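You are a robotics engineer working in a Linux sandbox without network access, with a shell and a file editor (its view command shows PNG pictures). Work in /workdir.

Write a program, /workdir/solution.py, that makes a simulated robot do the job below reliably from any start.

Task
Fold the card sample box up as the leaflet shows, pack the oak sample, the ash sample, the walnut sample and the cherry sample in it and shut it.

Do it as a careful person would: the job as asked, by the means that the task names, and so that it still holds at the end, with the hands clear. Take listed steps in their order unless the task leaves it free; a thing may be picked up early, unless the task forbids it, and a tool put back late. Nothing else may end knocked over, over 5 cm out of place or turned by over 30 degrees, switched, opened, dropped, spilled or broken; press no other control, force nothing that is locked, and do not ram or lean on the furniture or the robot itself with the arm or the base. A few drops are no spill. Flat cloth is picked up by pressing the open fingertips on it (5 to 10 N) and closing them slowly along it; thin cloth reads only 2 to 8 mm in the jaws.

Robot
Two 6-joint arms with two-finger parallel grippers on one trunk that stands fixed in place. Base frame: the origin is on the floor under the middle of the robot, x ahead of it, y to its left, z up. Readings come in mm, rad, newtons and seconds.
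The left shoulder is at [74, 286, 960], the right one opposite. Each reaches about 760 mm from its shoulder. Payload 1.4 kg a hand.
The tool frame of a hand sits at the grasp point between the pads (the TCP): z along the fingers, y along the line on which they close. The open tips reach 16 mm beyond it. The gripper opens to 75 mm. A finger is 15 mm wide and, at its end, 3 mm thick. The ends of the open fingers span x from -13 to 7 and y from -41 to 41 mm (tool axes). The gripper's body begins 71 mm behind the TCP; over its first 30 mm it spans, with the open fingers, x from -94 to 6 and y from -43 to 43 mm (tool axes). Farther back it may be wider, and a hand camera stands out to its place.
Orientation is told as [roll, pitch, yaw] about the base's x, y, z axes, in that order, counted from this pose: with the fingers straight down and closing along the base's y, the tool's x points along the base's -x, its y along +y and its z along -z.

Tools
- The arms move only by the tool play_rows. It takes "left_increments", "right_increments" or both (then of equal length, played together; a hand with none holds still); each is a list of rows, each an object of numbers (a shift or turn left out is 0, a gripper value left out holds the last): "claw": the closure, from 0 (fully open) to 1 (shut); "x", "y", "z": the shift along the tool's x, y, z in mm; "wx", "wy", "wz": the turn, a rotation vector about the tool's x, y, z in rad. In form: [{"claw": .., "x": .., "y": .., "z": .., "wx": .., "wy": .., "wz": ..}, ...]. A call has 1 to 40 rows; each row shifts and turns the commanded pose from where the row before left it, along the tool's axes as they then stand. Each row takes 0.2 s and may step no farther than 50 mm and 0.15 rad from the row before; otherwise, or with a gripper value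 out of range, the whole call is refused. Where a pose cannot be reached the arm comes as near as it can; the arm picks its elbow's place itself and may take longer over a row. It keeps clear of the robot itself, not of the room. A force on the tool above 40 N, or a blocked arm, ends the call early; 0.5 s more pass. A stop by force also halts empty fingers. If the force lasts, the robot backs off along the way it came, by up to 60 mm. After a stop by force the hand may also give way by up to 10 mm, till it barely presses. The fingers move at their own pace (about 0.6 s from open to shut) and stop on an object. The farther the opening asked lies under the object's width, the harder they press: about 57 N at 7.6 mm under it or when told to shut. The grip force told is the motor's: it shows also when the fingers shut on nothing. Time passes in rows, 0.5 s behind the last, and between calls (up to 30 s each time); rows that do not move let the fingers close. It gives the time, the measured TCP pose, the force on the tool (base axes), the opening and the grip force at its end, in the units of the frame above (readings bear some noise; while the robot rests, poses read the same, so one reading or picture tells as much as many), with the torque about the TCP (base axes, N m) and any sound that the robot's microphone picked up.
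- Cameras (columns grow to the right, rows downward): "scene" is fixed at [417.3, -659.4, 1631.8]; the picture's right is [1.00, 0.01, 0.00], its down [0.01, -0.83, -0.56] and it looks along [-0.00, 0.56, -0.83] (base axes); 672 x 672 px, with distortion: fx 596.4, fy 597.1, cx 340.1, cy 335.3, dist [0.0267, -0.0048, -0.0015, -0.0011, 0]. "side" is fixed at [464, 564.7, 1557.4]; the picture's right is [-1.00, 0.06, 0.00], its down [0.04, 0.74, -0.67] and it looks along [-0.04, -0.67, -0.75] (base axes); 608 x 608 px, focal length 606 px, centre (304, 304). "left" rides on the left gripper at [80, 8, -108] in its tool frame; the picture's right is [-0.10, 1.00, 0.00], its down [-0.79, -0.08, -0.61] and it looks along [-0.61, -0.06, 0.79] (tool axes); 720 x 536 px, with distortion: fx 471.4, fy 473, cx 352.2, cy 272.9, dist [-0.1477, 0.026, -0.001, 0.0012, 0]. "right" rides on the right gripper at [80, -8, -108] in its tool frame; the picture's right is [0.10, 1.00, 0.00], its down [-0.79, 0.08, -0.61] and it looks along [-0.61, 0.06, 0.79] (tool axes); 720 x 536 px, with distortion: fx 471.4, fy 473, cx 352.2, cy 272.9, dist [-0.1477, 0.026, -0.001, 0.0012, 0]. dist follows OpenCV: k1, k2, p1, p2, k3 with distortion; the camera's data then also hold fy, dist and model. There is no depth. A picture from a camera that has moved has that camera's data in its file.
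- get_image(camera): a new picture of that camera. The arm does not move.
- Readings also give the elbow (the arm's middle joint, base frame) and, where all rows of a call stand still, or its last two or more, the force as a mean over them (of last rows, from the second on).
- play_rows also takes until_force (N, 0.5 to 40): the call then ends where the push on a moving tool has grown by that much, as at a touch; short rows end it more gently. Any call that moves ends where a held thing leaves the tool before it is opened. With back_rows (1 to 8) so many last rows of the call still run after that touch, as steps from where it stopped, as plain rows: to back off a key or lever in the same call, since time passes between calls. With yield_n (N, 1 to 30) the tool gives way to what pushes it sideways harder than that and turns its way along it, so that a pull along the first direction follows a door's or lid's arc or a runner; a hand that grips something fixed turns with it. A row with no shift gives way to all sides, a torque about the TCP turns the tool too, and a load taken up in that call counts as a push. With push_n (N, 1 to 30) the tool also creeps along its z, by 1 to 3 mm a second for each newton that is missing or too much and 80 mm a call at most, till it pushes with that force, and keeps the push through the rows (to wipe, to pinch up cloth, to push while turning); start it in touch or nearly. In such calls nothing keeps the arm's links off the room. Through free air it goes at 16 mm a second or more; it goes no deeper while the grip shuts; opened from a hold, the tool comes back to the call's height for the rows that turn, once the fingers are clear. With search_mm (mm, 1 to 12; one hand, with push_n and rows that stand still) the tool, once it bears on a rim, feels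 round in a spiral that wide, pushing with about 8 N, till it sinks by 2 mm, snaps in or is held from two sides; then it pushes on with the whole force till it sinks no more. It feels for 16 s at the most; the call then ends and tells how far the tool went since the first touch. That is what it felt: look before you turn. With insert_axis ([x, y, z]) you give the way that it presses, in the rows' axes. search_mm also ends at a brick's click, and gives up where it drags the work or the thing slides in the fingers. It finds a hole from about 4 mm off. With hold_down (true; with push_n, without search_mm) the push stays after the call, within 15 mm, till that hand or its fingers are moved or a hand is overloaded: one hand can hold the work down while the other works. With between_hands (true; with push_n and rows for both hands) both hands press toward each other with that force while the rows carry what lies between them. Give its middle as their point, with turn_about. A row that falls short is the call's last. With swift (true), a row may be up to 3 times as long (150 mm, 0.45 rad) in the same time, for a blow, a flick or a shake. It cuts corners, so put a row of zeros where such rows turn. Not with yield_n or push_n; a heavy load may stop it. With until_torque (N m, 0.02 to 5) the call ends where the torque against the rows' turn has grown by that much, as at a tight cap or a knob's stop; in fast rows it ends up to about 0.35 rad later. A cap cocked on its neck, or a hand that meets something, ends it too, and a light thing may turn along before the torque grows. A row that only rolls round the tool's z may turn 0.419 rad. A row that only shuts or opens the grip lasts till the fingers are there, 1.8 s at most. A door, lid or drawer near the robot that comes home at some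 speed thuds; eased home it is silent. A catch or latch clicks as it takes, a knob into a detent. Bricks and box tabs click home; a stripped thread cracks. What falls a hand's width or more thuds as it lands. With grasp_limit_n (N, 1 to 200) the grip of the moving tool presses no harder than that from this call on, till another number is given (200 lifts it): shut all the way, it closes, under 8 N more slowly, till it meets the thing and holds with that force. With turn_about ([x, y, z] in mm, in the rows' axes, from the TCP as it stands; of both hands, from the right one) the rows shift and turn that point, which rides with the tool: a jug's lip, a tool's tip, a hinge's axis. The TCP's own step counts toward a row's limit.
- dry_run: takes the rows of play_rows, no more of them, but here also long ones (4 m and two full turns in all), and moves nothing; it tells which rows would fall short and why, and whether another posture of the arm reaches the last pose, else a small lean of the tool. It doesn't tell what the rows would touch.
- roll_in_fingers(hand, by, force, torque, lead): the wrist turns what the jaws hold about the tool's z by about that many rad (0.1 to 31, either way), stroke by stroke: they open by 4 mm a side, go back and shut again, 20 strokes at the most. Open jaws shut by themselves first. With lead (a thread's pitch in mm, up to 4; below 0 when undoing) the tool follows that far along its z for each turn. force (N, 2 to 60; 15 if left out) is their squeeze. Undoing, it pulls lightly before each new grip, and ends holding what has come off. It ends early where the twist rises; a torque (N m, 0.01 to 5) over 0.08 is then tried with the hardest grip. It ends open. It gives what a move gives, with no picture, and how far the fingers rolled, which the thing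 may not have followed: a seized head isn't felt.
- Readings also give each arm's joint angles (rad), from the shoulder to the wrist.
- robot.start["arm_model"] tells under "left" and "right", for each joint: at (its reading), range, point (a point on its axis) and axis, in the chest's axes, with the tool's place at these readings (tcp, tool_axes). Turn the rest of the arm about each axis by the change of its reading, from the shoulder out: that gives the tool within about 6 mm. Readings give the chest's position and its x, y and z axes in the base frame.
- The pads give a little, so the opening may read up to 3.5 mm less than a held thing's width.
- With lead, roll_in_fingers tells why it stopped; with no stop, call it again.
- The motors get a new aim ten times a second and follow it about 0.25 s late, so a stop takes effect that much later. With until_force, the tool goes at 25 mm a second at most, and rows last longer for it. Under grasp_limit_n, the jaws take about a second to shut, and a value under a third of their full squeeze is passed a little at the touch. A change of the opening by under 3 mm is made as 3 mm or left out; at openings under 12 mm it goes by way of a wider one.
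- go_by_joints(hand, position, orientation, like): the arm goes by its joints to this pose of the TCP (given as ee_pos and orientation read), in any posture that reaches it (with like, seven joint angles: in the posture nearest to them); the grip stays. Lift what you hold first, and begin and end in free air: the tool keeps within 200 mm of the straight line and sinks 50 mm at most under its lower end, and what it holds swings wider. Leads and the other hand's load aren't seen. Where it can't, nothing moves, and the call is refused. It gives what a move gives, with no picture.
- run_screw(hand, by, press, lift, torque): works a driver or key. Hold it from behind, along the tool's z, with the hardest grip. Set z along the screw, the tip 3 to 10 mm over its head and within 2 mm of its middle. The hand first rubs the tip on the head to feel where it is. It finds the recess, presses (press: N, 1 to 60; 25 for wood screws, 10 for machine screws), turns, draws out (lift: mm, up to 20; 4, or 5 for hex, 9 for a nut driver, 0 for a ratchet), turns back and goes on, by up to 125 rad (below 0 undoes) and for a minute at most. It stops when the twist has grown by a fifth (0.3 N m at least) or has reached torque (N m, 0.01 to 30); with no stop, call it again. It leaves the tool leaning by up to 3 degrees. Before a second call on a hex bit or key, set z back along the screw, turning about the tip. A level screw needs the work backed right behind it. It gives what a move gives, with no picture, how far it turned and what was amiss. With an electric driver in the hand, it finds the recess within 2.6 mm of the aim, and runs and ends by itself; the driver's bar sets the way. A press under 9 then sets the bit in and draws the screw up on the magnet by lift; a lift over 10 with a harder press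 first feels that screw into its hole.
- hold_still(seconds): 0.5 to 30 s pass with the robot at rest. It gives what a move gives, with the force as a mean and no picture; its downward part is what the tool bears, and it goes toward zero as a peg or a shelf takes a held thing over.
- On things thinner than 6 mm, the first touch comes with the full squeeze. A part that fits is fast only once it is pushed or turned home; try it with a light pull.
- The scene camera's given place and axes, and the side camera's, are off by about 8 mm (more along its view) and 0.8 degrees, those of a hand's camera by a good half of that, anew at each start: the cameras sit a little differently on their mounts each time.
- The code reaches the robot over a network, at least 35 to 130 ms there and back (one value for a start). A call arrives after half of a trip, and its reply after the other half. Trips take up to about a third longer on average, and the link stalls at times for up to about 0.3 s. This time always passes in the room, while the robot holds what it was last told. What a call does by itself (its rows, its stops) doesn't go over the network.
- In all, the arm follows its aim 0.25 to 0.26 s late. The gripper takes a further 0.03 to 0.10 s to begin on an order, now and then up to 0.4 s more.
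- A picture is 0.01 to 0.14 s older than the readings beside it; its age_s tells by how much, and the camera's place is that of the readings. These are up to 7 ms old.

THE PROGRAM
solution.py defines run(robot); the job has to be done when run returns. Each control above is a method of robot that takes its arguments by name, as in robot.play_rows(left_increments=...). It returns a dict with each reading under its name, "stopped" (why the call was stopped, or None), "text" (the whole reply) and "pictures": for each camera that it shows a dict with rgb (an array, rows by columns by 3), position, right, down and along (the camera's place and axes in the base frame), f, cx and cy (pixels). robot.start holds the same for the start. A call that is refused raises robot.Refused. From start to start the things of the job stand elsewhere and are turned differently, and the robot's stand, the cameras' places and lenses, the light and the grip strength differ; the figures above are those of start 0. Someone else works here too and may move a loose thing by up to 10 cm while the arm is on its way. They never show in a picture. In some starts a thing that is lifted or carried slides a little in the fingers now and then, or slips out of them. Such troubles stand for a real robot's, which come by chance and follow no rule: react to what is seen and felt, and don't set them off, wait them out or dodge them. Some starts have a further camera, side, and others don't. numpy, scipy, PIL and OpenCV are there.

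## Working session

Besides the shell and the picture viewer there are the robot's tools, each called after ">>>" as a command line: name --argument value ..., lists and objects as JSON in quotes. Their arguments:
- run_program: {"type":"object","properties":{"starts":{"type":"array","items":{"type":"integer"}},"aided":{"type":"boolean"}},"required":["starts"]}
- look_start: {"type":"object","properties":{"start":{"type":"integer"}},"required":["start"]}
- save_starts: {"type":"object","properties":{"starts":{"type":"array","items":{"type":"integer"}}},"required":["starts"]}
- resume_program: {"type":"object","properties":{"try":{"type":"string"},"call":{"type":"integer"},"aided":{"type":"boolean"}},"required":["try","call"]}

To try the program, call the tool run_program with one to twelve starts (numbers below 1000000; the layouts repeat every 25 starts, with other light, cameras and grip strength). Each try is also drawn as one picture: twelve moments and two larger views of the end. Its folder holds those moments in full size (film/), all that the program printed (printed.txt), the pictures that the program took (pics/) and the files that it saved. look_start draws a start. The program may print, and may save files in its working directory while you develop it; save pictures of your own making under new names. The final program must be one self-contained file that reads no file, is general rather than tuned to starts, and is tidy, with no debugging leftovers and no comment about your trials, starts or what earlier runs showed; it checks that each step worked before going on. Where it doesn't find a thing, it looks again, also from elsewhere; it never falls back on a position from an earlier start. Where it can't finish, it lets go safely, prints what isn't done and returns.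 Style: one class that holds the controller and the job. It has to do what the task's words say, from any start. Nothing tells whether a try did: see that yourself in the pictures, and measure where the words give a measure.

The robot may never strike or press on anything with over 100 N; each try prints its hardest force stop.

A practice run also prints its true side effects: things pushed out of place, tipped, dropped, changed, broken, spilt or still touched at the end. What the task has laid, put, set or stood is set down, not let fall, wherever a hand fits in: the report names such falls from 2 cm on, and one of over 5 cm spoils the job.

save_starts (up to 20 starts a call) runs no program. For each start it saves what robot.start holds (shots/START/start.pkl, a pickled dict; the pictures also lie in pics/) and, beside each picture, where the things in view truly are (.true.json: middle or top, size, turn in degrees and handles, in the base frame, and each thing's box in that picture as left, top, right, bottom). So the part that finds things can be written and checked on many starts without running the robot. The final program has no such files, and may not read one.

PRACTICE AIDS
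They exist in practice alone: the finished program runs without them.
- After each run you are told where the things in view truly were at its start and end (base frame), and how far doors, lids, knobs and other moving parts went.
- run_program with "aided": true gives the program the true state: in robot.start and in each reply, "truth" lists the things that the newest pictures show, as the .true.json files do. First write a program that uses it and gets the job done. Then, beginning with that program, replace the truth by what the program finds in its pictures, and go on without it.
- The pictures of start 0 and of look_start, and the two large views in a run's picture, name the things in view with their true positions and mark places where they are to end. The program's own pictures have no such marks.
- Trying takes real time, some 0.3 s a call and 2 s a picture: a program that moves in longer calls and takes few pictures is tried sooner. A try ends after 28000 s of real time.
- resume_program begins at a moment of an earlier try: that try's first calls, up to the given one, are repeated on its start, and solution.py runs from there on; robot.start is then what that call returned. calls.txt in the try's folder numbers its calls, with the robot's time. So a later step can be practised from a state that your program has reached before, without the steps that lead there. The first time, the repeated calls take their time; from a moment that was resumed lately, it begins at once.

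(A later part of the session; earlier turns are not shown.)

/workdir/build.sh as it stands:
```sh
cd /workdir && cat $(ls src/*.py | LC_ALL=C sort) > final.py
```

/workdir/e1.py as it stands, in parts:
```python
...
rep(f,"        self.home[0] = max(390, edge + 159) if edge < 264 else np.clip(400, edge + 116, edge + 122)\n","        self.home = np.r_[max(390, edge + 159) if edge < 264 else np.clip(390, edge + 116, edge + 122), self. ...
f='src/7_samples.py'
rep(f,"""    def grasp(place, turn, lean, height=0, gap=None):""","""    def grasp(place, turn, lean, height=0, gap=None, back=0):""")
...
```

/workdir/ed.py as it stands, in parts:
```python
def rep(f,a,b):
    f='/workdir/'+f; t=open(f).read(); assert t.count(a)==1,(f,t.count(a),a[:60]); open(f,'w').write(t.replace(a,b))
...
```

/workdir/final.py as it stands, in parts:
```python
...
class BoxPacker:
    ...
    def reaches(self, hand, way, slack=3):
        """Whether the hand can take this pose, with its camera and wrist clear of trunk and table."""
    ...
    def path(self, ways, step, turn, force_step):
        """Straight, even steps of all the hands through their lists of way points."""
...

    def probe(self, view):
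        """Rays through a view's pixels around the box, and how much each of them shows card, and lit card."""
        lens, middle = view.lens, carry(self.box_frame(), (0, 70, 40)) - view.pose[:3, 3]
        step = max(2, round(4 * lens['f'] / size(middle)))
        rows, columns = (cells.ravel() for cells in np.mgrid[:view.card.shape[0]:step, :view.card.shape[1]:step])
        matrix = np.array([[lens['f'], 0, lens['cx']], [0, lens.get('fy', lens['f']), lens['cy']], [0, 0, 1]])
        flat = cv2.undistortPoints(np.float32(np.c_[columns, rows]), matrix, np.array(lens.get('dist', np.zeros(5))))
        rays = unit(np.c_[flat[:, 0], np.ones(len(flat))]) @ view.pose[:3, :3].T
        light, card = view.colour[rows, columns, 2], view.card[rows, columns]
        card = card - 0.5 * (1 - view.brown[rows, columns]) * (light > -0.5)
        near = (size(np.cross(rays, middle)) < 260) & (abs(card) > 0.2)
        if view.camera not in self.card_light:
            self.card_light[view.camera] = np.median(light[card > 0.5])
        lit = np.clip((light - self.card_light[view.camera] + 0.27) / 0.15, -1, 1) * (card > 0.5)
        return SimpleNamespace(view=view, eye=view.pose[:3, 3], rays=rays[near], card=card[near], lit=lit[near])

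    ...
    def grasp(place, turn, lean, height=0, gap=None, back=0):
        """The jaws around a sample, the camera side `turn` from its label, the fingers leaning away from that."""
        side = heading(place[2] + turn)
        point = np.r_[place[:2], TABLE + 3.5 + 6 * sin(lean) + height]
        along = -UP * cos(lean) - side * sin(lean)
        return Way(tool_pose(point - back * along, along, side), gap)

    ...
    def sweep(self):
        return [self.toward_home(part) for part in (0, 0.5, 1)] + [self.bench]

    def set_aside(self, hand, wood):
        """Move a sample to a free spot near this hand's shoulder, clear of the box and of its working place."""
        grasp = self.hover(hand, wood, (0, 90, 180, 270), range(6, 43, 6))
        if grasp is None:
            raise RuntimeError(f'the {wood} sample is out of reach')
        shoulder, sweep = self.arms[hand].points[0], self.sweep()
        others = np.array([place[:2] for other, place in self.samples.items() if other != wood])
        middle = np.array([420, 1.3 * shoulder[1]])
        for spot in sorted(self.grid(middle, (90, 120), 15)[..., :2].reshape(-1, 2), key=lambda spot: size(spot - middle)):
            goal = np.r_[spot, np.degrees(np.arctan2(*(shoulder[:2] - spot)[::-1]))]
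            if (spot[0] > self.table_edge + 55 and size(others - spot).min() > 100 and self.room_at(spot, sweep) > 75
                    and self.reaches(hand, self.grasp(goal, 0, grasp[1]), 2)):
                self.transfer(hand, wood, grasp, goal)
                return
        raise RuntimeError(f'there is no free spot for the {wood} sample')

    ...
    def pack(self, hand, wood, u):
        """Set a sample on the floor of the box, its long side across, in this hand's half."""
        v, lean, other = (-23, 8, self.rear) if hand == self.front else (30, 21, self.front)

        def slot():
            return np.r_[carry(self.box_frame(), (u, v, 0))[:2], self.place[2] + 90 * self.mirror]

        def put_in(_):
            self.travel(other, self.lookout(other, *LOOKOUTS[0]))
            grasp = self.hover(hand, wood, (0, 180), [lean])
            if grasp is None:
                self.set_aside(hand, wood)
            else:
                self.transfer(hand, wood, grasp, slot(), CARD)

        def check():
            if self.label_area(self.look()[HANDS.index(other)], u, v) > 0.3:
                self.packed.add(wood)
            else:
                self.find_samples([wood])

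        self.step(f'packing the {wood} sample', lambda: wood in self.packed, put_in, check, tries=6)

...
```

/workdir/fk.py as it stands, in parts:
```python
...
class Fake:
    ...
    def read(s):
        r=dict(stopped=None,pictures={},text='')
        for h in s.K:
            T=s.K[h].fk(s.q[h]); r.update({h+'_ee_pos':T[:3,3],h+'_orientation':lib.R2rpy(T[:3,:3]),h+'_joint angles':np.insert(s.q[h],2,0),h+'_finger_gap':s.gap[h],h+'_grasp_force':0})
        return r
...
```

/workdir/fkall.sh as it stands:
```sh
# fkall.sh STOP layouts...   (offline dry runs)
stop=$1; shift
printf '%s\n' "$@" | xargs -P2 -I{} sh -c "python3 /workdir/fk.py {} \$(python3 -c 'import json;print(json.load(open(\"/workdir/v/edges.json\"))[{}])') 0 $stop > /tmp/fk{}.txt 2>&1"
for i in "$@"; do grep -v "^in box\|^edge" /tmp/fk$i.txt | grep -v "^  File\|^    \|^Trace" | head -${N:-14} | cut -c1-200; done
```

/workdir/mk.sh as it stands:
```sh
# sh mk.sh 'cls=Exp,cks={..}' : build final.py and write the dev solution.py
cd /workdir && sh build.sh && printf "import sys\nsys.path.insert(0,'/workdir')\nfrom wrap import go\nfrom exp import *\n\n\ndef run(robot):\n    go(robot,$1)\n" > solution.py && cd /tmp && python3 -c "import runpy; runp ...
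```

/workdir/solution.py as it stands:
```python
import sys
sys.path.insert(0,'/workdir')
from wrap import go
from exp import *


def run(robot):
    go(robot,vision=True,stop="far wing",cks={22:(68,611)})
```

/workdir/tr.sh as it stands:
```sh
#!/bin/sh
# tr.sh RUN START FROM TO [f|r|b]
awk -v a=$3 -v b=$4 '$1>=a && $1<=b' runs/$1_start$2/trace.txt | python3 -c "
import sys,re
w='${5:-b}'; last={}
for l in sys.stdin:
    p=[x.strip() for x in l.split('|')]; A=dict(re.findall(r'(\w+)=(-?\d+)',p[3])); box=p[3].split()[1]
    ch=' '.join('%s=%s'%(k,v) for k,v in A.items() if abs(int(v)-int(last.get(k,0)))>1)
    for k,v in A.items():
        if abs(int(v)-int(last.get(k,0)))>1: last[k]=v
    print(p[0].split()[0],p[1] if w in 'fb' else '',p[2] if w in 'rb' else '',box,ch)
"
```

```bash
cd /workdir && d=$(ls -d runs/*_start22 | tail -1); r=$(basename $d | cut -c1-3); cut -c1-160 $d/log.txt; ./tr.sh $r 22 620 648 f | cut -c1-130
```

```text
resumed at call 611
656 raise_front> [5,3,3] fw=50 iw=56 | wt+6 iw-8
   STOP 681 stopped in row 1 (right hand): the held thing left the tool; the commanded pose is now the measured one [] clock: 1134.2/left_ee_pos: [375.6, -67.3,
   STOP 685 stopped in row 3 (right hand): the held thing left the tool; the commanded pose is now the measured one [] clock: 1138.4/left_ee_pos: [376.7, -68.4,
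   STOP 689 stopped in row 1 (right hand): the held thing left the tool; the commanded pose is now the measured one [] clock: 1142.1/left_ee_pos: [375.9, -69.9,
   STOP 690 stopped (right hand): the held thing left the tool; the commanded pose is now the measured one [] clock: 1143.1/left_ee_pos: [375.8, -68.2, 766.7]/l
   SOUND 707 heard: click, click ['heard']
719 lock_front> [2,5,3] fw=89 wt=89 iw=90 fs=89 ns=89 | wt-22 iw+15 ffe-6 nfe-5
stop
calls 719 real 165 s cpu 15 s
620 p[0,-183,6] e[2,-1,0] F[1,-1,1] w[0,0,0] g0/0  [-1,0,0] iw=27 fs=82 ffe=88 fbe=82 ns=81 nfe=88 nbe=92
621 p[0,-183,6] e[2,-1,0] F[0,-1,1] w[0,0,0] g0/0  [-1,0,0] 
622 p[0,-177,6] e[-1,1,0] F[0,1,0] w[0,0,0] g0/0  [-1,0,0] 
623 p[0,-170,6] e[0,0,1] F[0,0,1] w[0,0,0] g0/0  [-1,0,0] 
624 p[0,-167,15] e[1,-1,0] F[-1,1,1] w[0,0,0] g0/0  [-1,0,0] fw=2
625 p[0,-163,23] e[1,0,0] F[-1,1,1] w[0,1,1] g0/0  [-1,0,0] fw=4 wt=3 iw=33
626 p[0,-159,32] e[1,1,1] F[-1,1,2] w[0,1,1] g0/0  [-1,0,0] fw=8 iw=36
627 p[0,-154,40] e[1,1,1] F[-1,1,2] w[0,1,1] g0/0  [-1,0,0] fw=12 wt=6 iw=38
628 p[0,-148,48] e[0,-1,-3] F[-1,2,1] w[0,1,1] g0/0  [-1,0,0] fw=14 iw=41
629 p[0,-142,55] e[0,-3,-3] F[0,2,1] w[0,1,1] g0/0  [-1,0,0] fw=18
630 p[0,-136,61] e[0,-2,-2] F[0,2,0] w[0,1,1] g0/0  [-1,0,0] fw=25
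631 p[0,-128,67] e[0,-1,0] F[0,2,0] w[0,1,1] g0/0  [-1,0,0] fw=34
632 p[0,-120,73] e[-1,-1,1] F[0,2,0] w[0,2,1] g0/0  [-1,0,0] fw=41
633 p[0,-110,77] e[0,0,2] F[0,3,-2] w[0,2,1] g0/0  [-1,0,0] fw=48 wt=8 iw=43
634 p[0,-101,80] e[0,2,2] F[0,2,-2] w[0,2,0] g0/0  [-1,0,0] fw=56
635 p[0,-93,81] e[0,1,2] F[0,2,-2] w[0,2,-1] g0/0  [-1,0,0] fw=61
636 p[0,-84,82] e[0,1,1] F[0,2,-3] w[0,2,-1] g0/0  [-1,0,0] fw=66 iw=45
637 p[0,-76,81] e[-1,2,1] F[0,2,-3] w[0,2,-2] g0/0  [-1,0,0] fw=72 iw=47
638 p[0,-68,80] e[0,2,1] F[0,2,-3] w[0,2,-2] g0/0  [-1,0,0] fw=77
639 p[0,-60,77] e[-1,1,2] F[0,2,-4] w[0,1,-3] g0/0  [-1,0,0] fw=81 iw=49
640 p[0,-53,74] e[-1,2,0] F[0,1,-5] w[0,1,-4] g0/0  [-1,0,0] fw=86 wt=10 iw=53
641 p[0,-45,67] e[-1,1,1] F[0,1,-6] w[0,0,-4] g0/0  [-1,0,0] fw=91 wt=13 iw=59 ffe=91 nfe=91
642 p[0,-41,59] e[-1,-2,-1] F[0,1,-7] w[0,0,-5] g0/0  [-1,0,0] iw=79
643 p[0,-41,54] e[-1,-2,-2] F[0,0,-6] w[0,-1,-5] g0/0  [-1,0,0] iw=89
644 p[0,-41,50] e[-1,-4,-2] F[0,0,-5] w[0,-1,-5] g0/0  [-1,0,0] iw=98
645 p[0,-42,46] e[-1,-3,0] F[1,-1,-5] w[1,-1,-4] g0/0  [-1,0,0] iw=102
646 p[0,-43,42] e[-1,-2,3] F[1,-1,-6] w[1,-1,-4] g0/0  [-1,0,0] iw=104
647 p[0,-43,42] e[0,-1,2] F[1,0,-6] w[1,-1,-5] g0/0  [-1,0,0] 
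648 p[0,-53,124] e[0,-1,1] F[0,-1,4] w[0,0,0] g0/0  [-1,0,0] fw=50 iw=56 ffe=88 nfe=88
```

```bash
cd /workdir && cat > exp.py <<'EOF'
from wrap import *
class Lag(Dev):
    spoil=True
    def roll_angles(s,total,totals,walls):
        if s.spoil: return super().roll_angles(min(total,150),[22,65,108,150],[0,22,42,50])
        return super().roll_angles(total,totals,walls)
    def raise_front(s):
        super().raise_front(); s.spoil=False
EOF
sh mk.sh 'cls=Lag,vision=True,stop="far wing",cks={22:(68,611)}'
```

```text
ok
```

>>> resume_program --try "068_start22" --call 611 --aided true

```text
start 22: the program ran to its end; ended at 1225 s after 127 calls; force stops 0; side effects: none; picture: runs/071_start22/film.png
truly, at the start (base frame, mm): card sample box middle [378.0, 69.0, 741.0], turned 11.0 degrees; oak sample middle [288.0, -363.0, 748.0], turned -58.0 degrees; card sample box inside top [377.0, 71.0, 743.0], turned 11.0 degrees; ash sample middle [508.0, -248.0, 748.0], turned -108.0 degrees; walnut sample middle [304.0, 492.0, 748.0], turned -126.0 degrees; cherry sample middle [536.0, 406.0, 748.0], turned -101.0 degrees; card sample box left front ear middle [285.0, -54.0, 741.0], turned to -0.0 degrees (shut 90.0, open 0.0); card sample box wall top middle [403.0, -57.0, 741.0], turned to -0.0 degrees (shut 90.0, open 0.0); card sample box inner wall middle [409.0, -83.0, 741.0], turned to 0.0 degrees (shut 90.0, open 0.0); card sample box front wall middle [398.0, -30.0, 741.0], turned to -0.0 degrees (shut 90.0, open 0.0); card sample box left side middle [264.0, 46.0, 741.0], turned to 0.0 degrees (shut 90.0, open 0.0); card sample box lid middle [339.0, 261.0, 741.0], turned to 0.0 degrees (shut 90.0, open 0.0); card sample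 box right front ear middle [511.0, -9.0, 741.0], turned to -0.0 degrees (shut 90.0, open 0.0); card sample box back wall middle [358.0, 168.0, 741.0], turned to -0.0 degrees (shut 90.0, open 0.0); card sample box left lid wing middle [235.0, 243.0, 741.0], turned to 0.0 degrees (shut 90.0, open 0.0); card sample box lid flap middle [321.0, 351.0, 741.0], turned to 0.0 degrees (shut 90.0, open 0.0)
truly, at the end (base frame, mm): card sample box middle [395.0, -111.0, 742.0], turned 6.0 degrees; oak sample middle [288.0, -363.0, 748.0], turned -58.0 degrees; card sample box inside top [394.0, -110.0, 743.0], turned 6.0 degrees; ash sample middle [419.0, -388.0, 748.0], turned -103.0 degrees; walnut sample middle [304.0, 492.0, 748.0], turned -126.0 degrees; cherry sample middle [536.0, 406.0, 748.0], turned -101.0 degrees; card sample box wall top middle [403.0, -184.0, 790.0], turned to 88.6 degrees (shut 90.0, open 0.0); card sample box lid flap middle [364.0, 174.0, 742.0], turned to 0.1 degrees (shut 90.0, open 0.0); card sample box front wall middle [403.0, -188.0, 766.0], turned to 89.4 degrees (shut 90.0, open 0.0); card sample box left front ear middle [340.0, -191.0, 766.0], turned to 89.6 degrees (shut 90.0, open 0.0); card sample box inner wall middle [402.0, -181.0, 766.0], turned to 90.5 degrees (shut 90.0, open 0.0); card sample box lid middle [373.0, 84.0, 742.0], turned to -0.0 degrees (shut 90.0, open 0.0); card sample box right front ear middle [465.0, -178.0, 766.0], turned to 89.6 degrees (shut 90.0, open 0.0); card sample box left lid wing middle [269.0, 76.0, 747.0], turned to 15.9 degrees (shut 90.0, open 0.0); card sample box right lid wing middle [478.0, 98.0, 742.0], turned to 0.0 degrees (shut 90.0, open 0.0); card sample box left side middle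 [303.0, -121.0, 766.0], turned to 89.3 degrees (shut 90.0, open 0.0)
truly, parts that move: card sample box left front ear turns from 90 (shut) to 0 (open) degrees: -0 at the start, -0 to 91.1 on the way, 89.6 at the end; card sample box wall top turns from 90 (shut) to 0 (open) degrees: -0 at the start, -0.3 to 89.6 on the way, 88.6 at the end; card sample box inner wall turns from 90 (shut) to 0 (open) degrees: 0 at the start, 0 to 127.1 on the way, 90.5 at the end; card sample box front wall turns from 90 (shut) to 0 (open) degrees: -0 at the start, -0 to 90.6 on the way, 89.4 at the end; card sample box left side turns from 90 (shut) to 0 (open) degrees: 0 at the start, 0 to 89.3 on the way, 89.3 at the end; card sample box lid turns from 90 (shut) to 0 (open) degrees: 0 at the start, -0.1 to 0 on the way, -0 at the end; card sample box right front ear turns from 90 (shut) to 0 (open) degrees: -0 at the start, -0 to 91 on the way, 89.6 at the end; card sample box back wall turns from 90 (shut) to 0 (open) degrees: -0 at the start, -0 to 1.1 on the way, 0 at the end
rolling the inner wall in
```

```bash
cd /workdir && d=$(ls -d runs/*_start22 | tail -1); r=$(basename $d | cut -c1-3); grep -v "held thing" $d/log.txt | cut -c1-160; ./tr.sh $r 22 656 690 f | cut -c1-130
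```

```text
resumed at call 611
650 raise_front> [5,3,3] fw=24 iw=52 | wt+16 iw-14
679 push_front> [5,3,4] fw=44 | wt+15 iw-14
   SOUND 726 heard: click, click ['heard']
738 lock_front> [5,4,3] fw=89 wt=89 iw=90 fs=89 ns=89 | wt-21 iw+15 ffe-6 nfe-5
stop
calls 738 real 211 s cpu 21 s
656 p[0,-153,4] e[-2,1,0] F[0,0,0] w[0,0,0] g0/36  [-1,-1,0] fw=24 iw=52 fs=82 ffe=88 fbe=82 ns=81 nfe=88 nbe=92
657 p[0,-144,4] e[-1,1,-1] F[0,0,0] w[0,0,0] g0/36  [-1,-1,0] 
658 p[0,-135,4] e[1,0,0] F[0,1,0] w[0,0,0] g0/36  [-1,-1,0] 
659 p[0,-127,4] e[-1,0,0] F[0,1,0] w[0,0,0] g0/36  [-1,-1,0] 
660 p[0,-118,4] e[0,0,0] F[0,1,0] w[0,0,0] g0/36  [-1,-1,0] 
661 p[0,-117,9] e[0,3,4] F[-1,1,2] w[0,1,2] g0/36  [-1,-1,0] fw=33
662 p[0,-114,17] e[0,2,0] F[-1,0,1] w[0,1,1] g0/36  [-1,-1,0] fw=38
663 p[0,-109,25] e[0,1,-1] F[-1,0,2] w[0,1,1] g0/36  [-1,-1,0] fw=45
664 p[0,-104,30] e[0,-1,-1] F[-1,1,2] w[0,1,1] g0/36  [-1,-1,0] fw=49
665 p[0,-98,35] e[-1,-2,-2] F[0,2,1] w[0,1,1] g0/36  [-1,-1,0] fw=56
666 p[0,-92,38] e[0,-4,-2] F[0,3,1] w[0,1,1] g0/36  [-1,-1,0] fw=61
667 p[0,-86,40] e[-1,-5,-3] F[0,4,0] w[0,2,1] g0/36  [-1,-1,0] fw=69
668 p[0,-79,41] e[0,-3,-2] F[1,4,1] w[1,2,1] g0/36  [-1,-1,0] fw=84
669 p[0,-79,41] e[0,-2,-1] F[0,4,1] w[1,3,1] g0/36  [-1,-1,0] fw=87
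670 p[0,-79,41] e[1,0,1] F[0,4,2] w[1,3,1] g0/36  [-1,0,0] fw=90 ffe=90 nfe=90
671 p[0,-134,105] e[-3,0,-1] F[0,-2,3] w[0,0,0] g0/36  [-1,0,0] fw=44 ffe=88 nfe=88
672 p[-31,-177,180] e[-2,0,1] F[0,0,1] w[0,0,0] g0/36  [-1,-1,0] 
673 p[-31,-177,180] e[-2,0,1] F[0,0,1] w[0,0,0] g75/0  [-1,-1,0] 
674 p[-31,-177,180] e[-2,0,1] F[0,0,1] w[0,0,0] g75/0  [-1,-1,0] 
675 p[-31,-177,180] e[-2,0,1] F[0,0,1] w[0,0,0] g75/0  [-1,-1,1] Nw=16
676 p[-31,-177,180] e[-2,0,1] F[0,0,1] w[0,0,0] g75/0  [-1,-1,1] 
680 p[-32,-176,180] e[-2,1,1] F[0,0,1] w[0,0,0] g75/0  [-1,0,0] 
681 p[-32,-176,180] e[-2,1,1] F[0,0,1] w[0,0,0] g75/0  [-1,0,0] 
682 p[-32,-176,180] e[-2,1,1] F[0,0,1] w[0,0,0] g75/0  [-1,0,0] 
683 p[-68,-128,101] e[-3,1,0] F[0,-1,1] w[0,0,0] g39/0  [-1,0,0] 
684 p[-68,-128,61] e[-4,1,1] F[0,-1,1] w[0,0,0] g39/0  [-1,0,0] 
685 p[-68,-123,65] e[-3,4,0] F[0,0,1] w[0,0,0] g36/0  [-1,0,0] 
686 p[-68,-118,68] e[-1,3,2] F[0,0,1] w[0,0,0] g36/0  [-1,0,0] 
687 p[-68,-111,71] e[0,-1,0] F[0,1,-1] w[0,0,0] g36/0  [-1,0,0] fw=48
688 p[-68,-104,73] e[1,0,1] F[0,1,-1] w[0,0,0] g36/0  [-1,0,0] fw=53
689 p[-68,-92,75] e[1,-2,-1] F[0,2,-1] w[0,0,-1] g39/0  [-1,0,0] fw=60 wt=2 iw=56
690 p[-68,-80,74] e[0,-1,0] F[0,2,-2] w[0,1,-1] g39/0  [-1,0,0] fw=67 iw=63
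```

```bash
cd /workdir && echo 'from wrap import *' > exp.py && cat src/1_head.py src/4_calib.py
```

```text
"""Fold the card sample box, pack the four wood samples in it and shut it.

The flat blank is the yardstick: both arms and all cameras are calibrated against its outline.
It is then slid to a place that both hands reach, and a hinged model of it is fitted to new
pictures after every fold.  Folds are planned in the box frame: origin under the middle of the
base, u across and away from the robot, v toward the lid, z up.  Lengths are mm, forces N, and
fold and lean angles degrees.
"""
import re
from collections import namedtuple
from contextlib import suppress
from itertools import product
from types import SimpleNamespace

import cv2
import numpy as np
from scipy.ndimage import gaussian_filter1d, map_coordinates, uniform_filter1d
from scipy.optimize import least_squares, lsq_linear
from scipy.spatial import ConvexHull
from scipy.spatial.transform import Rotation

U, V, UP = np.eye(3)
ZERO = np.zeros(3)
HANDS = ('left', 'right')
TABLE = 740.0
GENTLY, SLOWLY = 3.5, 10

# The arms: moving joints, their stiffness (N m/rad) and friction (rad), and points of the hand.
JOINTS = [0, 1, 3, 4, 5, 6]
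STIFFNESS = np.array([80, 80, 80, 10, 10, 10.0])
FRICTION = np.array([5, 15, 8, 11, 11, 10]) * 1e-3
NEUTRAL = np.array([0, 0.7, 1.5, 0.8, 1.57, 0])
FINGERS_DOWN = np.diag([-1.0, 1, -1])
TIP = np.array([0, 0, 16.0])
PALM = np.array([-94, 0, -71.0])
CAMERA = np.array([89, 0, -120.0])
WRIST = np.array([-44, 0, -167.0])
CHEST = np.array([0, 0, 960.0])
TRUNK_PLATE = (140, 830)

# An arm's errors: joint offsets, sag per N m, shift and turn of its camera and of its base.
ERROR_MEAN = np.r_[np.zeros(6), 0, 0.001, 0.001, 0.012, 0.0155, 0.0015, np.zeros(10), -0.014, 0]
ERROR_SPREAD = np.r_[[0.04] * 6, [0.001] * 3, [0.003] * 3, [4] * 3, [0.01] * 3, [15] * 3, [0.007] * 3]

CARD = 3.0
SAMPLE = np.array([58.0, 44.0, 17.0])
# The samples' label (middle, length, width), and log colours against the table (yellow, warmth, light).
LABEL = (14, 17, 37)
LABEL_COLOUR = (0.12, -0.27, 0.74)
WOODS = {'oak': (0.2, 0.23, 0.44), 'cherry': (-0.18, 0.48, -0.1),
         'ash': (0.19, -0.09, 0.76), 'walnut': (-0.06, 0.12, -0.29)}
# How much each counts from afar, and from close by, where the hand casts its shadow.
COLOUR_WEIGHTS = np.float32([2, 1.2, 1])
CLOSE_WEIGHTS = np.float32([4, 2.5, 0.3])
SIDES = {1: 'far', -1: 'near'}

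# Where the left hand looks over the table from (x, y, heading of its camera side); the right one mirrors it.
LOOKOUTS = [(300, 420, 180), (330, 230, 150), (300, 540, 200)]

# Stances in the box frame (u, v, z, lean along u, lean along v, heading of the camera side),
# first for the hand at the front of the box, then for the hand at its lid.
WATCH = [(-15, -175, 180, 0, 0.18, 270), (-15, 295, 180, 0, -0.12, 90)]
SIGHTS = [
    [(60, -130, 50, -0.2, 0.3, 270), (-30, -150, 50, 0.4, -0.3, 210), (-50, -20, 70, -0.4, 0.5, 180),
     (10, 30, 100, 0.4, -0.3, 210), (-80, -40, 50, 0.4, 0.3, 90), (-110, -180, 100, 0.4, 0.3, 270),
     (-20, -200, 50, -0.3, 0.5, 210), (-80, 30, 100, -0.3, -0.3, 120), (10, -170, 70, -0.4, 0.4, 270)],
    [(60, 190, 50, -0.1, -0.5, 120), (-30, 280, 50, 0.3, 0.3, 150), (10, 60, 70, -0.3, -0.2, 240),
     (-90, 150, 50, 0.4, -0.5, 210), (-40, 310, 50, -0.4, -0.3, 180), (20, 280, 100, 0.4, -0.5, 90),
     (-70, 60, 100, 0.4, 0.3, 120), (70, 280, 50, -0.4, -0.5, 120), (-60, 310, 70, -0.2, 0.3, 90)]]

# The edges that get folded: a point of the hinge, the way to the edge and its length, the camera side.
Flap = namedtuple('Flap', 'hinge outward length side')
FLAPS = {'far side': Flap((91.6, -20), U, 47.8, V), 'near side': Flap((-91.6, -26), -U, 47.8, -V),
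         'far wing': Flap((87, 211), U, 40, V), 'near wing': Flap((-87, 211), -U, 40, V),
         'inner wall': Flap((0, -131.4), -V, 46, -U), 'flap': Flap((0, 267.6), V, 40.7, -U)}
ROLL = ['front wall', 'wall top', 'inner wall']
BACK = ['back wall', 'lid']
LOCKED = {**dict.fromkeys(ROLL, 89.5), 'far side': 89, 'near side': 89, 'far front ear': 90, 'near front ear': 90}
EAR_LEANS = {'far back ear': (0.1, -0.13, 213), 'near back ear': (0, -0.27, 207),
             'far front ear': (0.05, 0.05, 150), 'near front ear': (0, 0.05, 125)}

# Points to slide the box by, the best first, again for the front hand and for the other.
PINS = [[('inner wall', u, -152) for u in (0, 60, -60)] + [('base', u, -40) for u in (0, 30, -30)],
        [('flap', u, 285) for u in (0, 55, -55)] + [('lid', u, v) for v in (240, 195, 150) for u in (0, 40, -40)]]

Panel = namedtuple('Panel', 'parent pivot axis outline')
Way = namedtuple('Way', 'pose gap force at free', defaults=(None, ZERO, TIP, ()))
Way.__doc__ = """A true pose of the TCP, the jaw opening, and the force to apply at the tool point `at`.
Along the directions in `free` the force counts and the place does not."""


def blank_panels():
    """The panels of the blank, parents first, each with its hinge and its outline when flat."""
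    def across(half):
        return half + [(-u, v) for u, v in reversed(half)]

    panels = {'base': Panel(None, (0, 0), U, across([(91.6, -76.6), (91.6, 76.6)]))}
    for name, parent, hinge, half in [
            ('front wall', 'base', -76.6, [(91.5, -124.5), (91.5, -76.6)]),
            ('wall top', 'front wall', -124.5, [(88.6, -131.4), (88.6, -124.5)]),
            ('inner wall', 'wall top', -131.4, [(32, -177.4), (34, -180.3), (66, -180.3), (68, -177.4),
                                                (85.7, -177.4), (88.6, -131.4)]),
            ('back wall', 'base', 76.6, [(91.5, 76.6), (91.5, 124.5)]),
            ('lid', 'back wall', 124.5, [(87, 124.5), (87, 267.6)]),
            ('flap', 'lid', 267.6, [(82.5, 267.6), (70.3, 308.3)])]:
        panels[name] = Panel(parent, (0, hinge), np.sign(hinge) * U, across(half))
    for sign, side in SIDES.items():
        for name, parent, pivot, axis, outline in [
                ('side', 'base', (91.6 * sign, 0), -sign * V,
                 [(91.6, -73.2), (139.4, -73.2), (139.4, 73.2), (91.6, 73.2)]),
                ('front ear', side + ' side', (0, -73.2), -U,
                 [(94.8, -73.2), (94.8, -133.1), (128, -133.1), (137.6, -112.5), (137.6, -73.2)]),
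                ('back ear', side + ' side', (0, 73.2), U,
                 [(94.8, 73.2), (137.6, 73.2), (137.6, 108.5), (128.3, 129), (94.8, 129)]),
                ('wing', 'lid', (87 * sign, 0), -sign * V,
                 [(87, 130), (101, 135.6), (112, 148), (120, 161.5), (127, 176), (127, 246), (87, 262)])]:
            panels[f'{side} {name}'] = Panel(parent, pivot, axis, [(sign * u, v) for u, v in outline[::sign]])
    return panels


PANELS = blank_panels()
HINGES = list(PANELS)[1:]


def sin(degrees):
    return np.sin(np.radians(degrees))


def cos(degrees):
    return np.cos(np.radians(degrees))


def size(vector):
    return np.linalg.norm(vector, axis=-1)


def unit(vector):
    return np.asarray(vector) / (size(vector)[..., None] + 1e-12)


def heading(degrees):
    return np.array([cos(degrees), sin(degrees), 0])


def rotation(vector):
    return cv2.Rodrigues(np.asarray(vector, float))[0]


def turn_of(matrix):
    return Rotation.from_matrix(matrix).as_rotvec()


def frame(axes=np.eye(3), origin=ZERO):
    matrix = np.eye(4)
    matrix[:3, :3], matrix[:3, 3] = axes, origin
    return matrix


def frame_of(axes, origin):
    """The nearest rigid frame to three rounded axes."""
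    left, _, right = np.linalg.svd(np.array(axes).T)
    return frame(left @ right, origin)


def nudge(six):
    return frame(rotation(six[3:]), six[:3])


def stand_error(error):
    """The part of an arm's errors that shifts the whole arm and turns it about the chest."""
    return frame(origin=CHEST) @ nudge(error[18:]) @ frame(origin=-CHEST)


def difference(first, second):
    """Shift and turn from one frame to another, in the axes of the first."""
    change = invert(first) @ second
    return np.r_[change[:3, 3], turn_of(change[:3, :3])]


def invert(pose):
    return frame(pose[:3, :3].T, -pose[:3, :3].T @ pose[:3, 3])


def carry(pose, points):
    return np.asarray(points, float) @ pose[:3, :3].T + pose[:3, 3]


def hinge_turn(point, axis, angle):
    turn = rotation(axis * angle)
    return frame(turn, point - turn @ point)


def tool_pose(point, along, camera_side, at=TIP):
    """The pose with the tool point `at` on `point` and the fingers pointing `along`."""
    z = unit(along)
    x = unit(camera_side - z * (z @ camera_side))
    axes = np.c_[x, np.cross(z, x), z]
    return frame(axes, point - axes @ at)


def thickness(depth):
    """How thick a finger is at this distance from its tip."""
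    return np.interp(depth, [0, 26, 50, 63], [2.4, 7, 16.5, 22])


FINGER_EDGES = np.array([(x, y * thickness(depth), TIP[2] - depth) for depth in np.arange(0, 51, 2.5)
                         for x in (6.5, -5 - 0.93 * depth) for y in (1, -1)])


def panel_frames(angles):
    """Where the hinge angles put each panel, in the box frame."""
    frames = {'base': np.eye(4)}
    for name in HINGES:
        parent, pivot, axis, _ = PANELS[name]
        frames[name] = frames[parent] @ hinge_turn(np.r_[pivot, CARD / 2], axis, np.radians(angles.get(name, 0)))
    return frames


def riding_on(hinges):
    """The panels that swing with any of these hinges."""
    names = list(hinges)
    for name in HINGES:
        if PANELS[name].parent in names and name not in names:
            names.append(name)
    return names


def slab(outline):
    """A panel's corners, its bounding planes, and points along its rim with their outward normals."""
    outline = np.array(outline, float)
    corners = np.array([(u, v, z) for u, v in outline for z in (0, CARD)])
    points, normals = [], []
    for start, end in zip(outline, np.roll(outline, -1, 0)):
        length, along = size(end - start), unit(end - start)
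        count = int(length / 5) if length > 8 else 0
        points += [np.r_[start + along * length * (i + 0.5) / count, 0] for i in range(count)]
        normals += [(along[1], -along[0], 0)] * count
    planes = np.unique(ConvexHull(corners).equations.round(5), axis=0)
    return SimpleNamespace(corners=corners, planes=planes, points=np.array(points), normals=np.array(normals))


SLABS = {name: slab(panel.outline) for name, panel in PANELS.items()}


def blend(first, second, part):
    turn = rotation(part * turn_of(first.pose[:3, :3].T @ second.pose[:3, :3]))
    origin, force, at = (a + (b - a) * part for a, b in (
        (first.pose[:3, 3], second.pose[:3, 3]), (first.force, second.force), (first.at, second.at)))
    return Way(frame(first.pose[:3, :3] @ turn, origin), second.gap, force, at, second.free)


def raised(way, height=0):
    """The same way point higher up and without its force."""
    return Way(frame(origin=height * UP) @ way.pose, way.gap, at=way.at)


def tip_of(way):
    return carry(way.pose, TIP)


def at_least(way, level):
    """The same way point with its tip no lower than this level."""
    return raised(way, max(0, level - tip_of(way)[2]))


def wrap(degrees):
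    return (degrees + 180) % 360 - 180


class BoxPacker:
    """The controller of both arms, the sight of the cameras, and the job itself."""

    def __init__(self, robot):
        self.robot = robot
        self.troubles = (RuntimeError, robot.Refused)
        self.reading = robot.start
        self.arms = {hand: self.read_arm(hand) for hand in HANDS}
        self.fixed_cameras = {name: np.eye(4) for name in robot.start['pictures'] if name not in HANDS}
        self.table_colour, self.card_light = {}, {}
        self.sightings = []
        self.mirror = 1
        self.front, self.rear = HANDS
        self.place = self.home = self.bench = np.zeros(3)
        self.angles = dict.fromkeys(HINGES, 0.0)
        self.locked, self.clicks = {}, 0
        self.table_edge = 0.0
        self.holder = self.held = None
        self.way_back = {}
        self.samples = {}
        self.packed = set()
        self.doing = 'looking for the box'

    # ------------------------------------------------------------------ calibration

    def register(self, view):
        """Correct a view's pose by the flat blank; tell how surely, or None if it shows too little of it."""
        place = self.place
        seems, _ = self.locate([view], place[:2], (72, 72), place[2] + np.arange(-9, 10, 3))
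        view.pose = self.box_frame() @ invert(self.box_frame(seems)) @ view.pose
        share, doubt = self.fit([view], (30, 20, 12, 8, 5, 3, 2, 2), [1e-3] * 3, lambda _: [12] * 3 + [0.04] * 3)
        self.place = place
        return doubt if share > 0.65 else None

    def calibrate(self):
        """Find the arms' errors, and the blank's places, that best explain all sightings of the blank."""
        places = {sighting.round: sighting.place for sighting in self.sightings}
        guess = np.concatenate([self.arms[hand].error for hand in HANDS] + list(places.values()))
        floor = np.diag([0.6] * 3 + [0.002] * 3) ** 2
        whiteners = [np.linalg.cholesky(np.linalg.inv(sighting.doubt + floor)).T for sighting in self.sightings]

        def unpack(values):
            return dict(zip(HANDS, values[:48].reshape(2, 24))), dict(zip(places, values[48:].reshape(-1, 3)))

        def misses(values):
            errors, found = unpack(values)
            parts = [(error - ERROR_MEAN) / ERROR_SPREAD for error in errors.values()]
            parts += [(self.corrected(hand, NEUTRAL, self.gravity(hand, NEUTRAL), errors[hand])
                       - self.chain(hand, NEUTRAL)[0])[:2, 3] / 6 for hand in HANDS]
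            parts += [(found[key] - places[key]) / (30, 30, 2) for key in places]
            for sighting, whitener in zip(self.sightings, whiteners):
                expected = self.camera_pose(sighting.view, errors[sighting.view.camera])
                parts.append(whitener @ difference(self.box_frame(found[sighting.round]) @ sighting.seen, expected))
            return np.concatenate(parts)

        scale = np.r_[ERROR_SPREAD, ERROR_SPREAD, np.tile((15, 15, 2), len(places))]
        errors, found = unpack(least_squares(misses, guess, loss='soft_l1', f_scale=2, x_scale=scale, ftol=1e-3).x)
        for hand in HANDS:
            self.arms[hand].error = errors[hand]
            self.arms[hand].way = Way(self.true_pose(hand), self.arms[hand].way.gap)
        for sighting in self.sightings:
            sighting.place = self.place = found[sighting.round]
            sighting.view.pose = self.box_frame() @ sighting.seen
```

```bash
cd /workdir && cat > /tmp/e4.py <<'EOF'
import sys; sys.path.insert(0,'/workdir')
from ed import *
rep('src/1_head.py','''
Panel = namedtuple(''','''
# Where along v each hand sets its two samples down, and how far its fingers lean for it.
SLOTS = [(-23, 8), (30, 21)]

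Panel = namedtuple(''')
rep('src/1_head.py',"self.troubles = (RuntimeError, robot.Refused)","self.troubles = (RuntimeError, ValueError, robot.Refused)")
rep('src/7_samples.py','''        shoulder, sweep = self.arms[hand].points[0], self.sweep()
''','''        shoulder, sweep, leans = self.arms[hand].points[0], self.sweep(), (grasp[1], SLOTS[hand == self.rear][1])
''')
rep('src/7_samples.py',"and self.reaches(hand, self.grasp(goal, 0, grasp[1]), 2)):","and all(self.reaches(hand, self.grasp(goal, 0, lean), 2) for lean in leans)):")
rep('src/7_samples.py',"        v, lean, other = (-23, 8, self.rear) if hand == self.front else (30, 21, self.front)\n","        (v, lean), other = SLOTS[hand == self.rear], self.front if hand == self.rear else self.rear\n")
rep('src/3b_track.py',"\n\n    def probe(self, view):","\n    def probe(self, view):") if open('src/3b_track.py').read().startswith('\n\n') else None
EOF
python3 /tmp/e4.py; sh build.sh; python3 -m pyflakes final.py 2>&1 | head; awk 'length>125' final.py | wc -l; python3 - <<'EOF'
import re
t=open('/workdir/final.py').read()
for n in set(re.findall(r'^\s*def (\w+)',t,re.M))|set(re.findall(r'^([A-Z_]+)\b',t,re.M)):
    if len(re.findall(r'\b%s\b'%n,t))<2: print('unused',n)
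L=t.split('\n')
for i in range(len(L)-2):
    if not L[i] and not L[i+1] and L[i+2].startswith(' '): print('double blank',i)
EOF
(N=30 timeout 560 sh fkall.sh none 0 1 2 3 4 5 6 7 8 9 10 11 12 2>&1 | grep -E "calls|Not fin|Stopped|Error|ROW|IK") 
```

```text
python3.13: No module named pyflakes
3
unused run
unused __init__
double blank 726
double blank 828
double blank 875
0 calls 821 {}
1 calls 819 {}
2 calls 802 {}
3 calls 800 {}
4 calls 803 {}
5 calls 808 {}
6 calls 786 {}
7 calls 767 {}
8 calls 805 {}
9 calls 793 {}
10 calls 790 {}
11 calls 797 {}
12 calls 794 {}
```

```bash
cd /workdir && python3 - <<'EOF'
import glob
fs=sorted(glob.glob('src/*.py'))
for i,f in enumerate(fs):
    t=open(f).read().strip('\n')+'\n'
    open(f,'w').write(('\n' if i else '')+t)
EOF
sh build.sh; awk 'length>120{print NR": "length}' final.py | tr '\n' ' '; echo; python3 - <<'EOF'
L=open('/workdir/final.py').read().split('\n')
print([i for i in range(len(L)-2) if not L[i] and not L[i+1] and L[i+2].startswith(' ')])
EOF
awk 'length>120' final.py; (N=30 timeout 560 sh fkall.sh none 13 14 15 16 17 18 19 20 21 22 23 24 2>&1 | grep -E "calls|Not fin|Stopped|Error|ROW|IK") 
```

```text
437: 126 553: 124 655: 125 714: 131 746: 121 873: 121 954: 121 973: 121 978: 121 1087: 123 1195: 123 1266: 123 1367: 121 1381: 122 1411: 124 1434: 125 1450: 124 1470: 132 1526: 123 1564: 123 
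[]
            rows = {hand + '_increments': [row for part in parts for row in part[hand]][first:first + 40] for hand in plan[0]}
        red, green, blue = np.log(cv2.GaussianBlur(view.lens['rgb'].astype(np.float32), (0, 0), 0.9) + 3).transpose(2, 0, 1)
        seen = (outside > 12) & (inside > -5) & (pixels > 4).all(1) & (pixels < np.subtract(view.card.shape[::-1], 5)).all(1)
                outer.append(rim.outer & (abs(view.card[tuple(np.int32(rim.pixels[:, ::-1] - 3 * rim.normals[:, ::-1]).T)]) > 0.4))
        """Try all these angles of these hinges; keep those that put card, light, shade and edges where they are seen."""
        _, warmth, light = (colours((u, v), (34, 20), CARD + SAMPLE[2]) - np.median(colours((0, v), (3, 14), CARD), 0)).T
                        sightings.append(SimpleNamespace(view=view, doubt=doubt, round=len(self.sightings), place=before,
            table, floor = (self.top_down(view, image, grid) for image in (view.card < -0.3, view.colour[..., 1] < -0.3))
        """Find the blank, and choose its first working place, where its near edges lie well on or well off the table."""
        for spot in sorted(self.grid(middle, (90, 120), 15)[..., :2].reshape(-1, 2), key=lambda spot: size(spot - middle)):
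            return self.stance(*stance[:2], CARD + height, *stance[2:], gap=0, force=-push * UP, free=[UP] if push else [])
                return pad(on_edge(angle), angle, strain * (lift * UP - inward * outward), [outward] if angle < 55 else [])
                                   for total in range(45, 211, 15) if total > self.rolled()], step=12, settle=1, limit=4)
        self.push(hand, [finger(start)] + [finger(angle, 2) for angle in np.linspace(start + 8, 91, 8)], step=10, limit=5)
        self.push(hand, [hooking(total, np.interp(total, [130, 180], [1, 4])) for total in np.linspace(start - 4, 230, 11)],
        """Take the flap in the jaws and swing the lid up, pulling it straight, so that only the back wall's crease gives."""
        self.push(hand, [jaws(angle, None, min(1, 0.3 + (angle - start) / 25)) for angle in np.linspace(start + 6, top, 8)],
        self.move({hand: [finger(angle) for angle in range(80, 29, -10)] + [self.shifted(last, 25, 0), self.shifted(last, 35, 90)]})
        self.servo({front: [on_flap(*bend) for bend in bends], rear: [self.on_lid(158, 1.5, force) for _, force in bends]},
        self.step(doing, lambda: sum(self.angles[name] for name in hinges) >= goal, fold, lambda: self.look(hinges), tries)
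13 calls 808 {}
14 calls 777 {}
15 calls 827 {}
16 calls 837 {}
17 calls 798 {}
18 calls 805 {}
19 calls 789 {}
20 calls 787 {}
21 calls 798 {}
22 calls 795 {}
23 calls 818 {}
24 calls 770 {}
```

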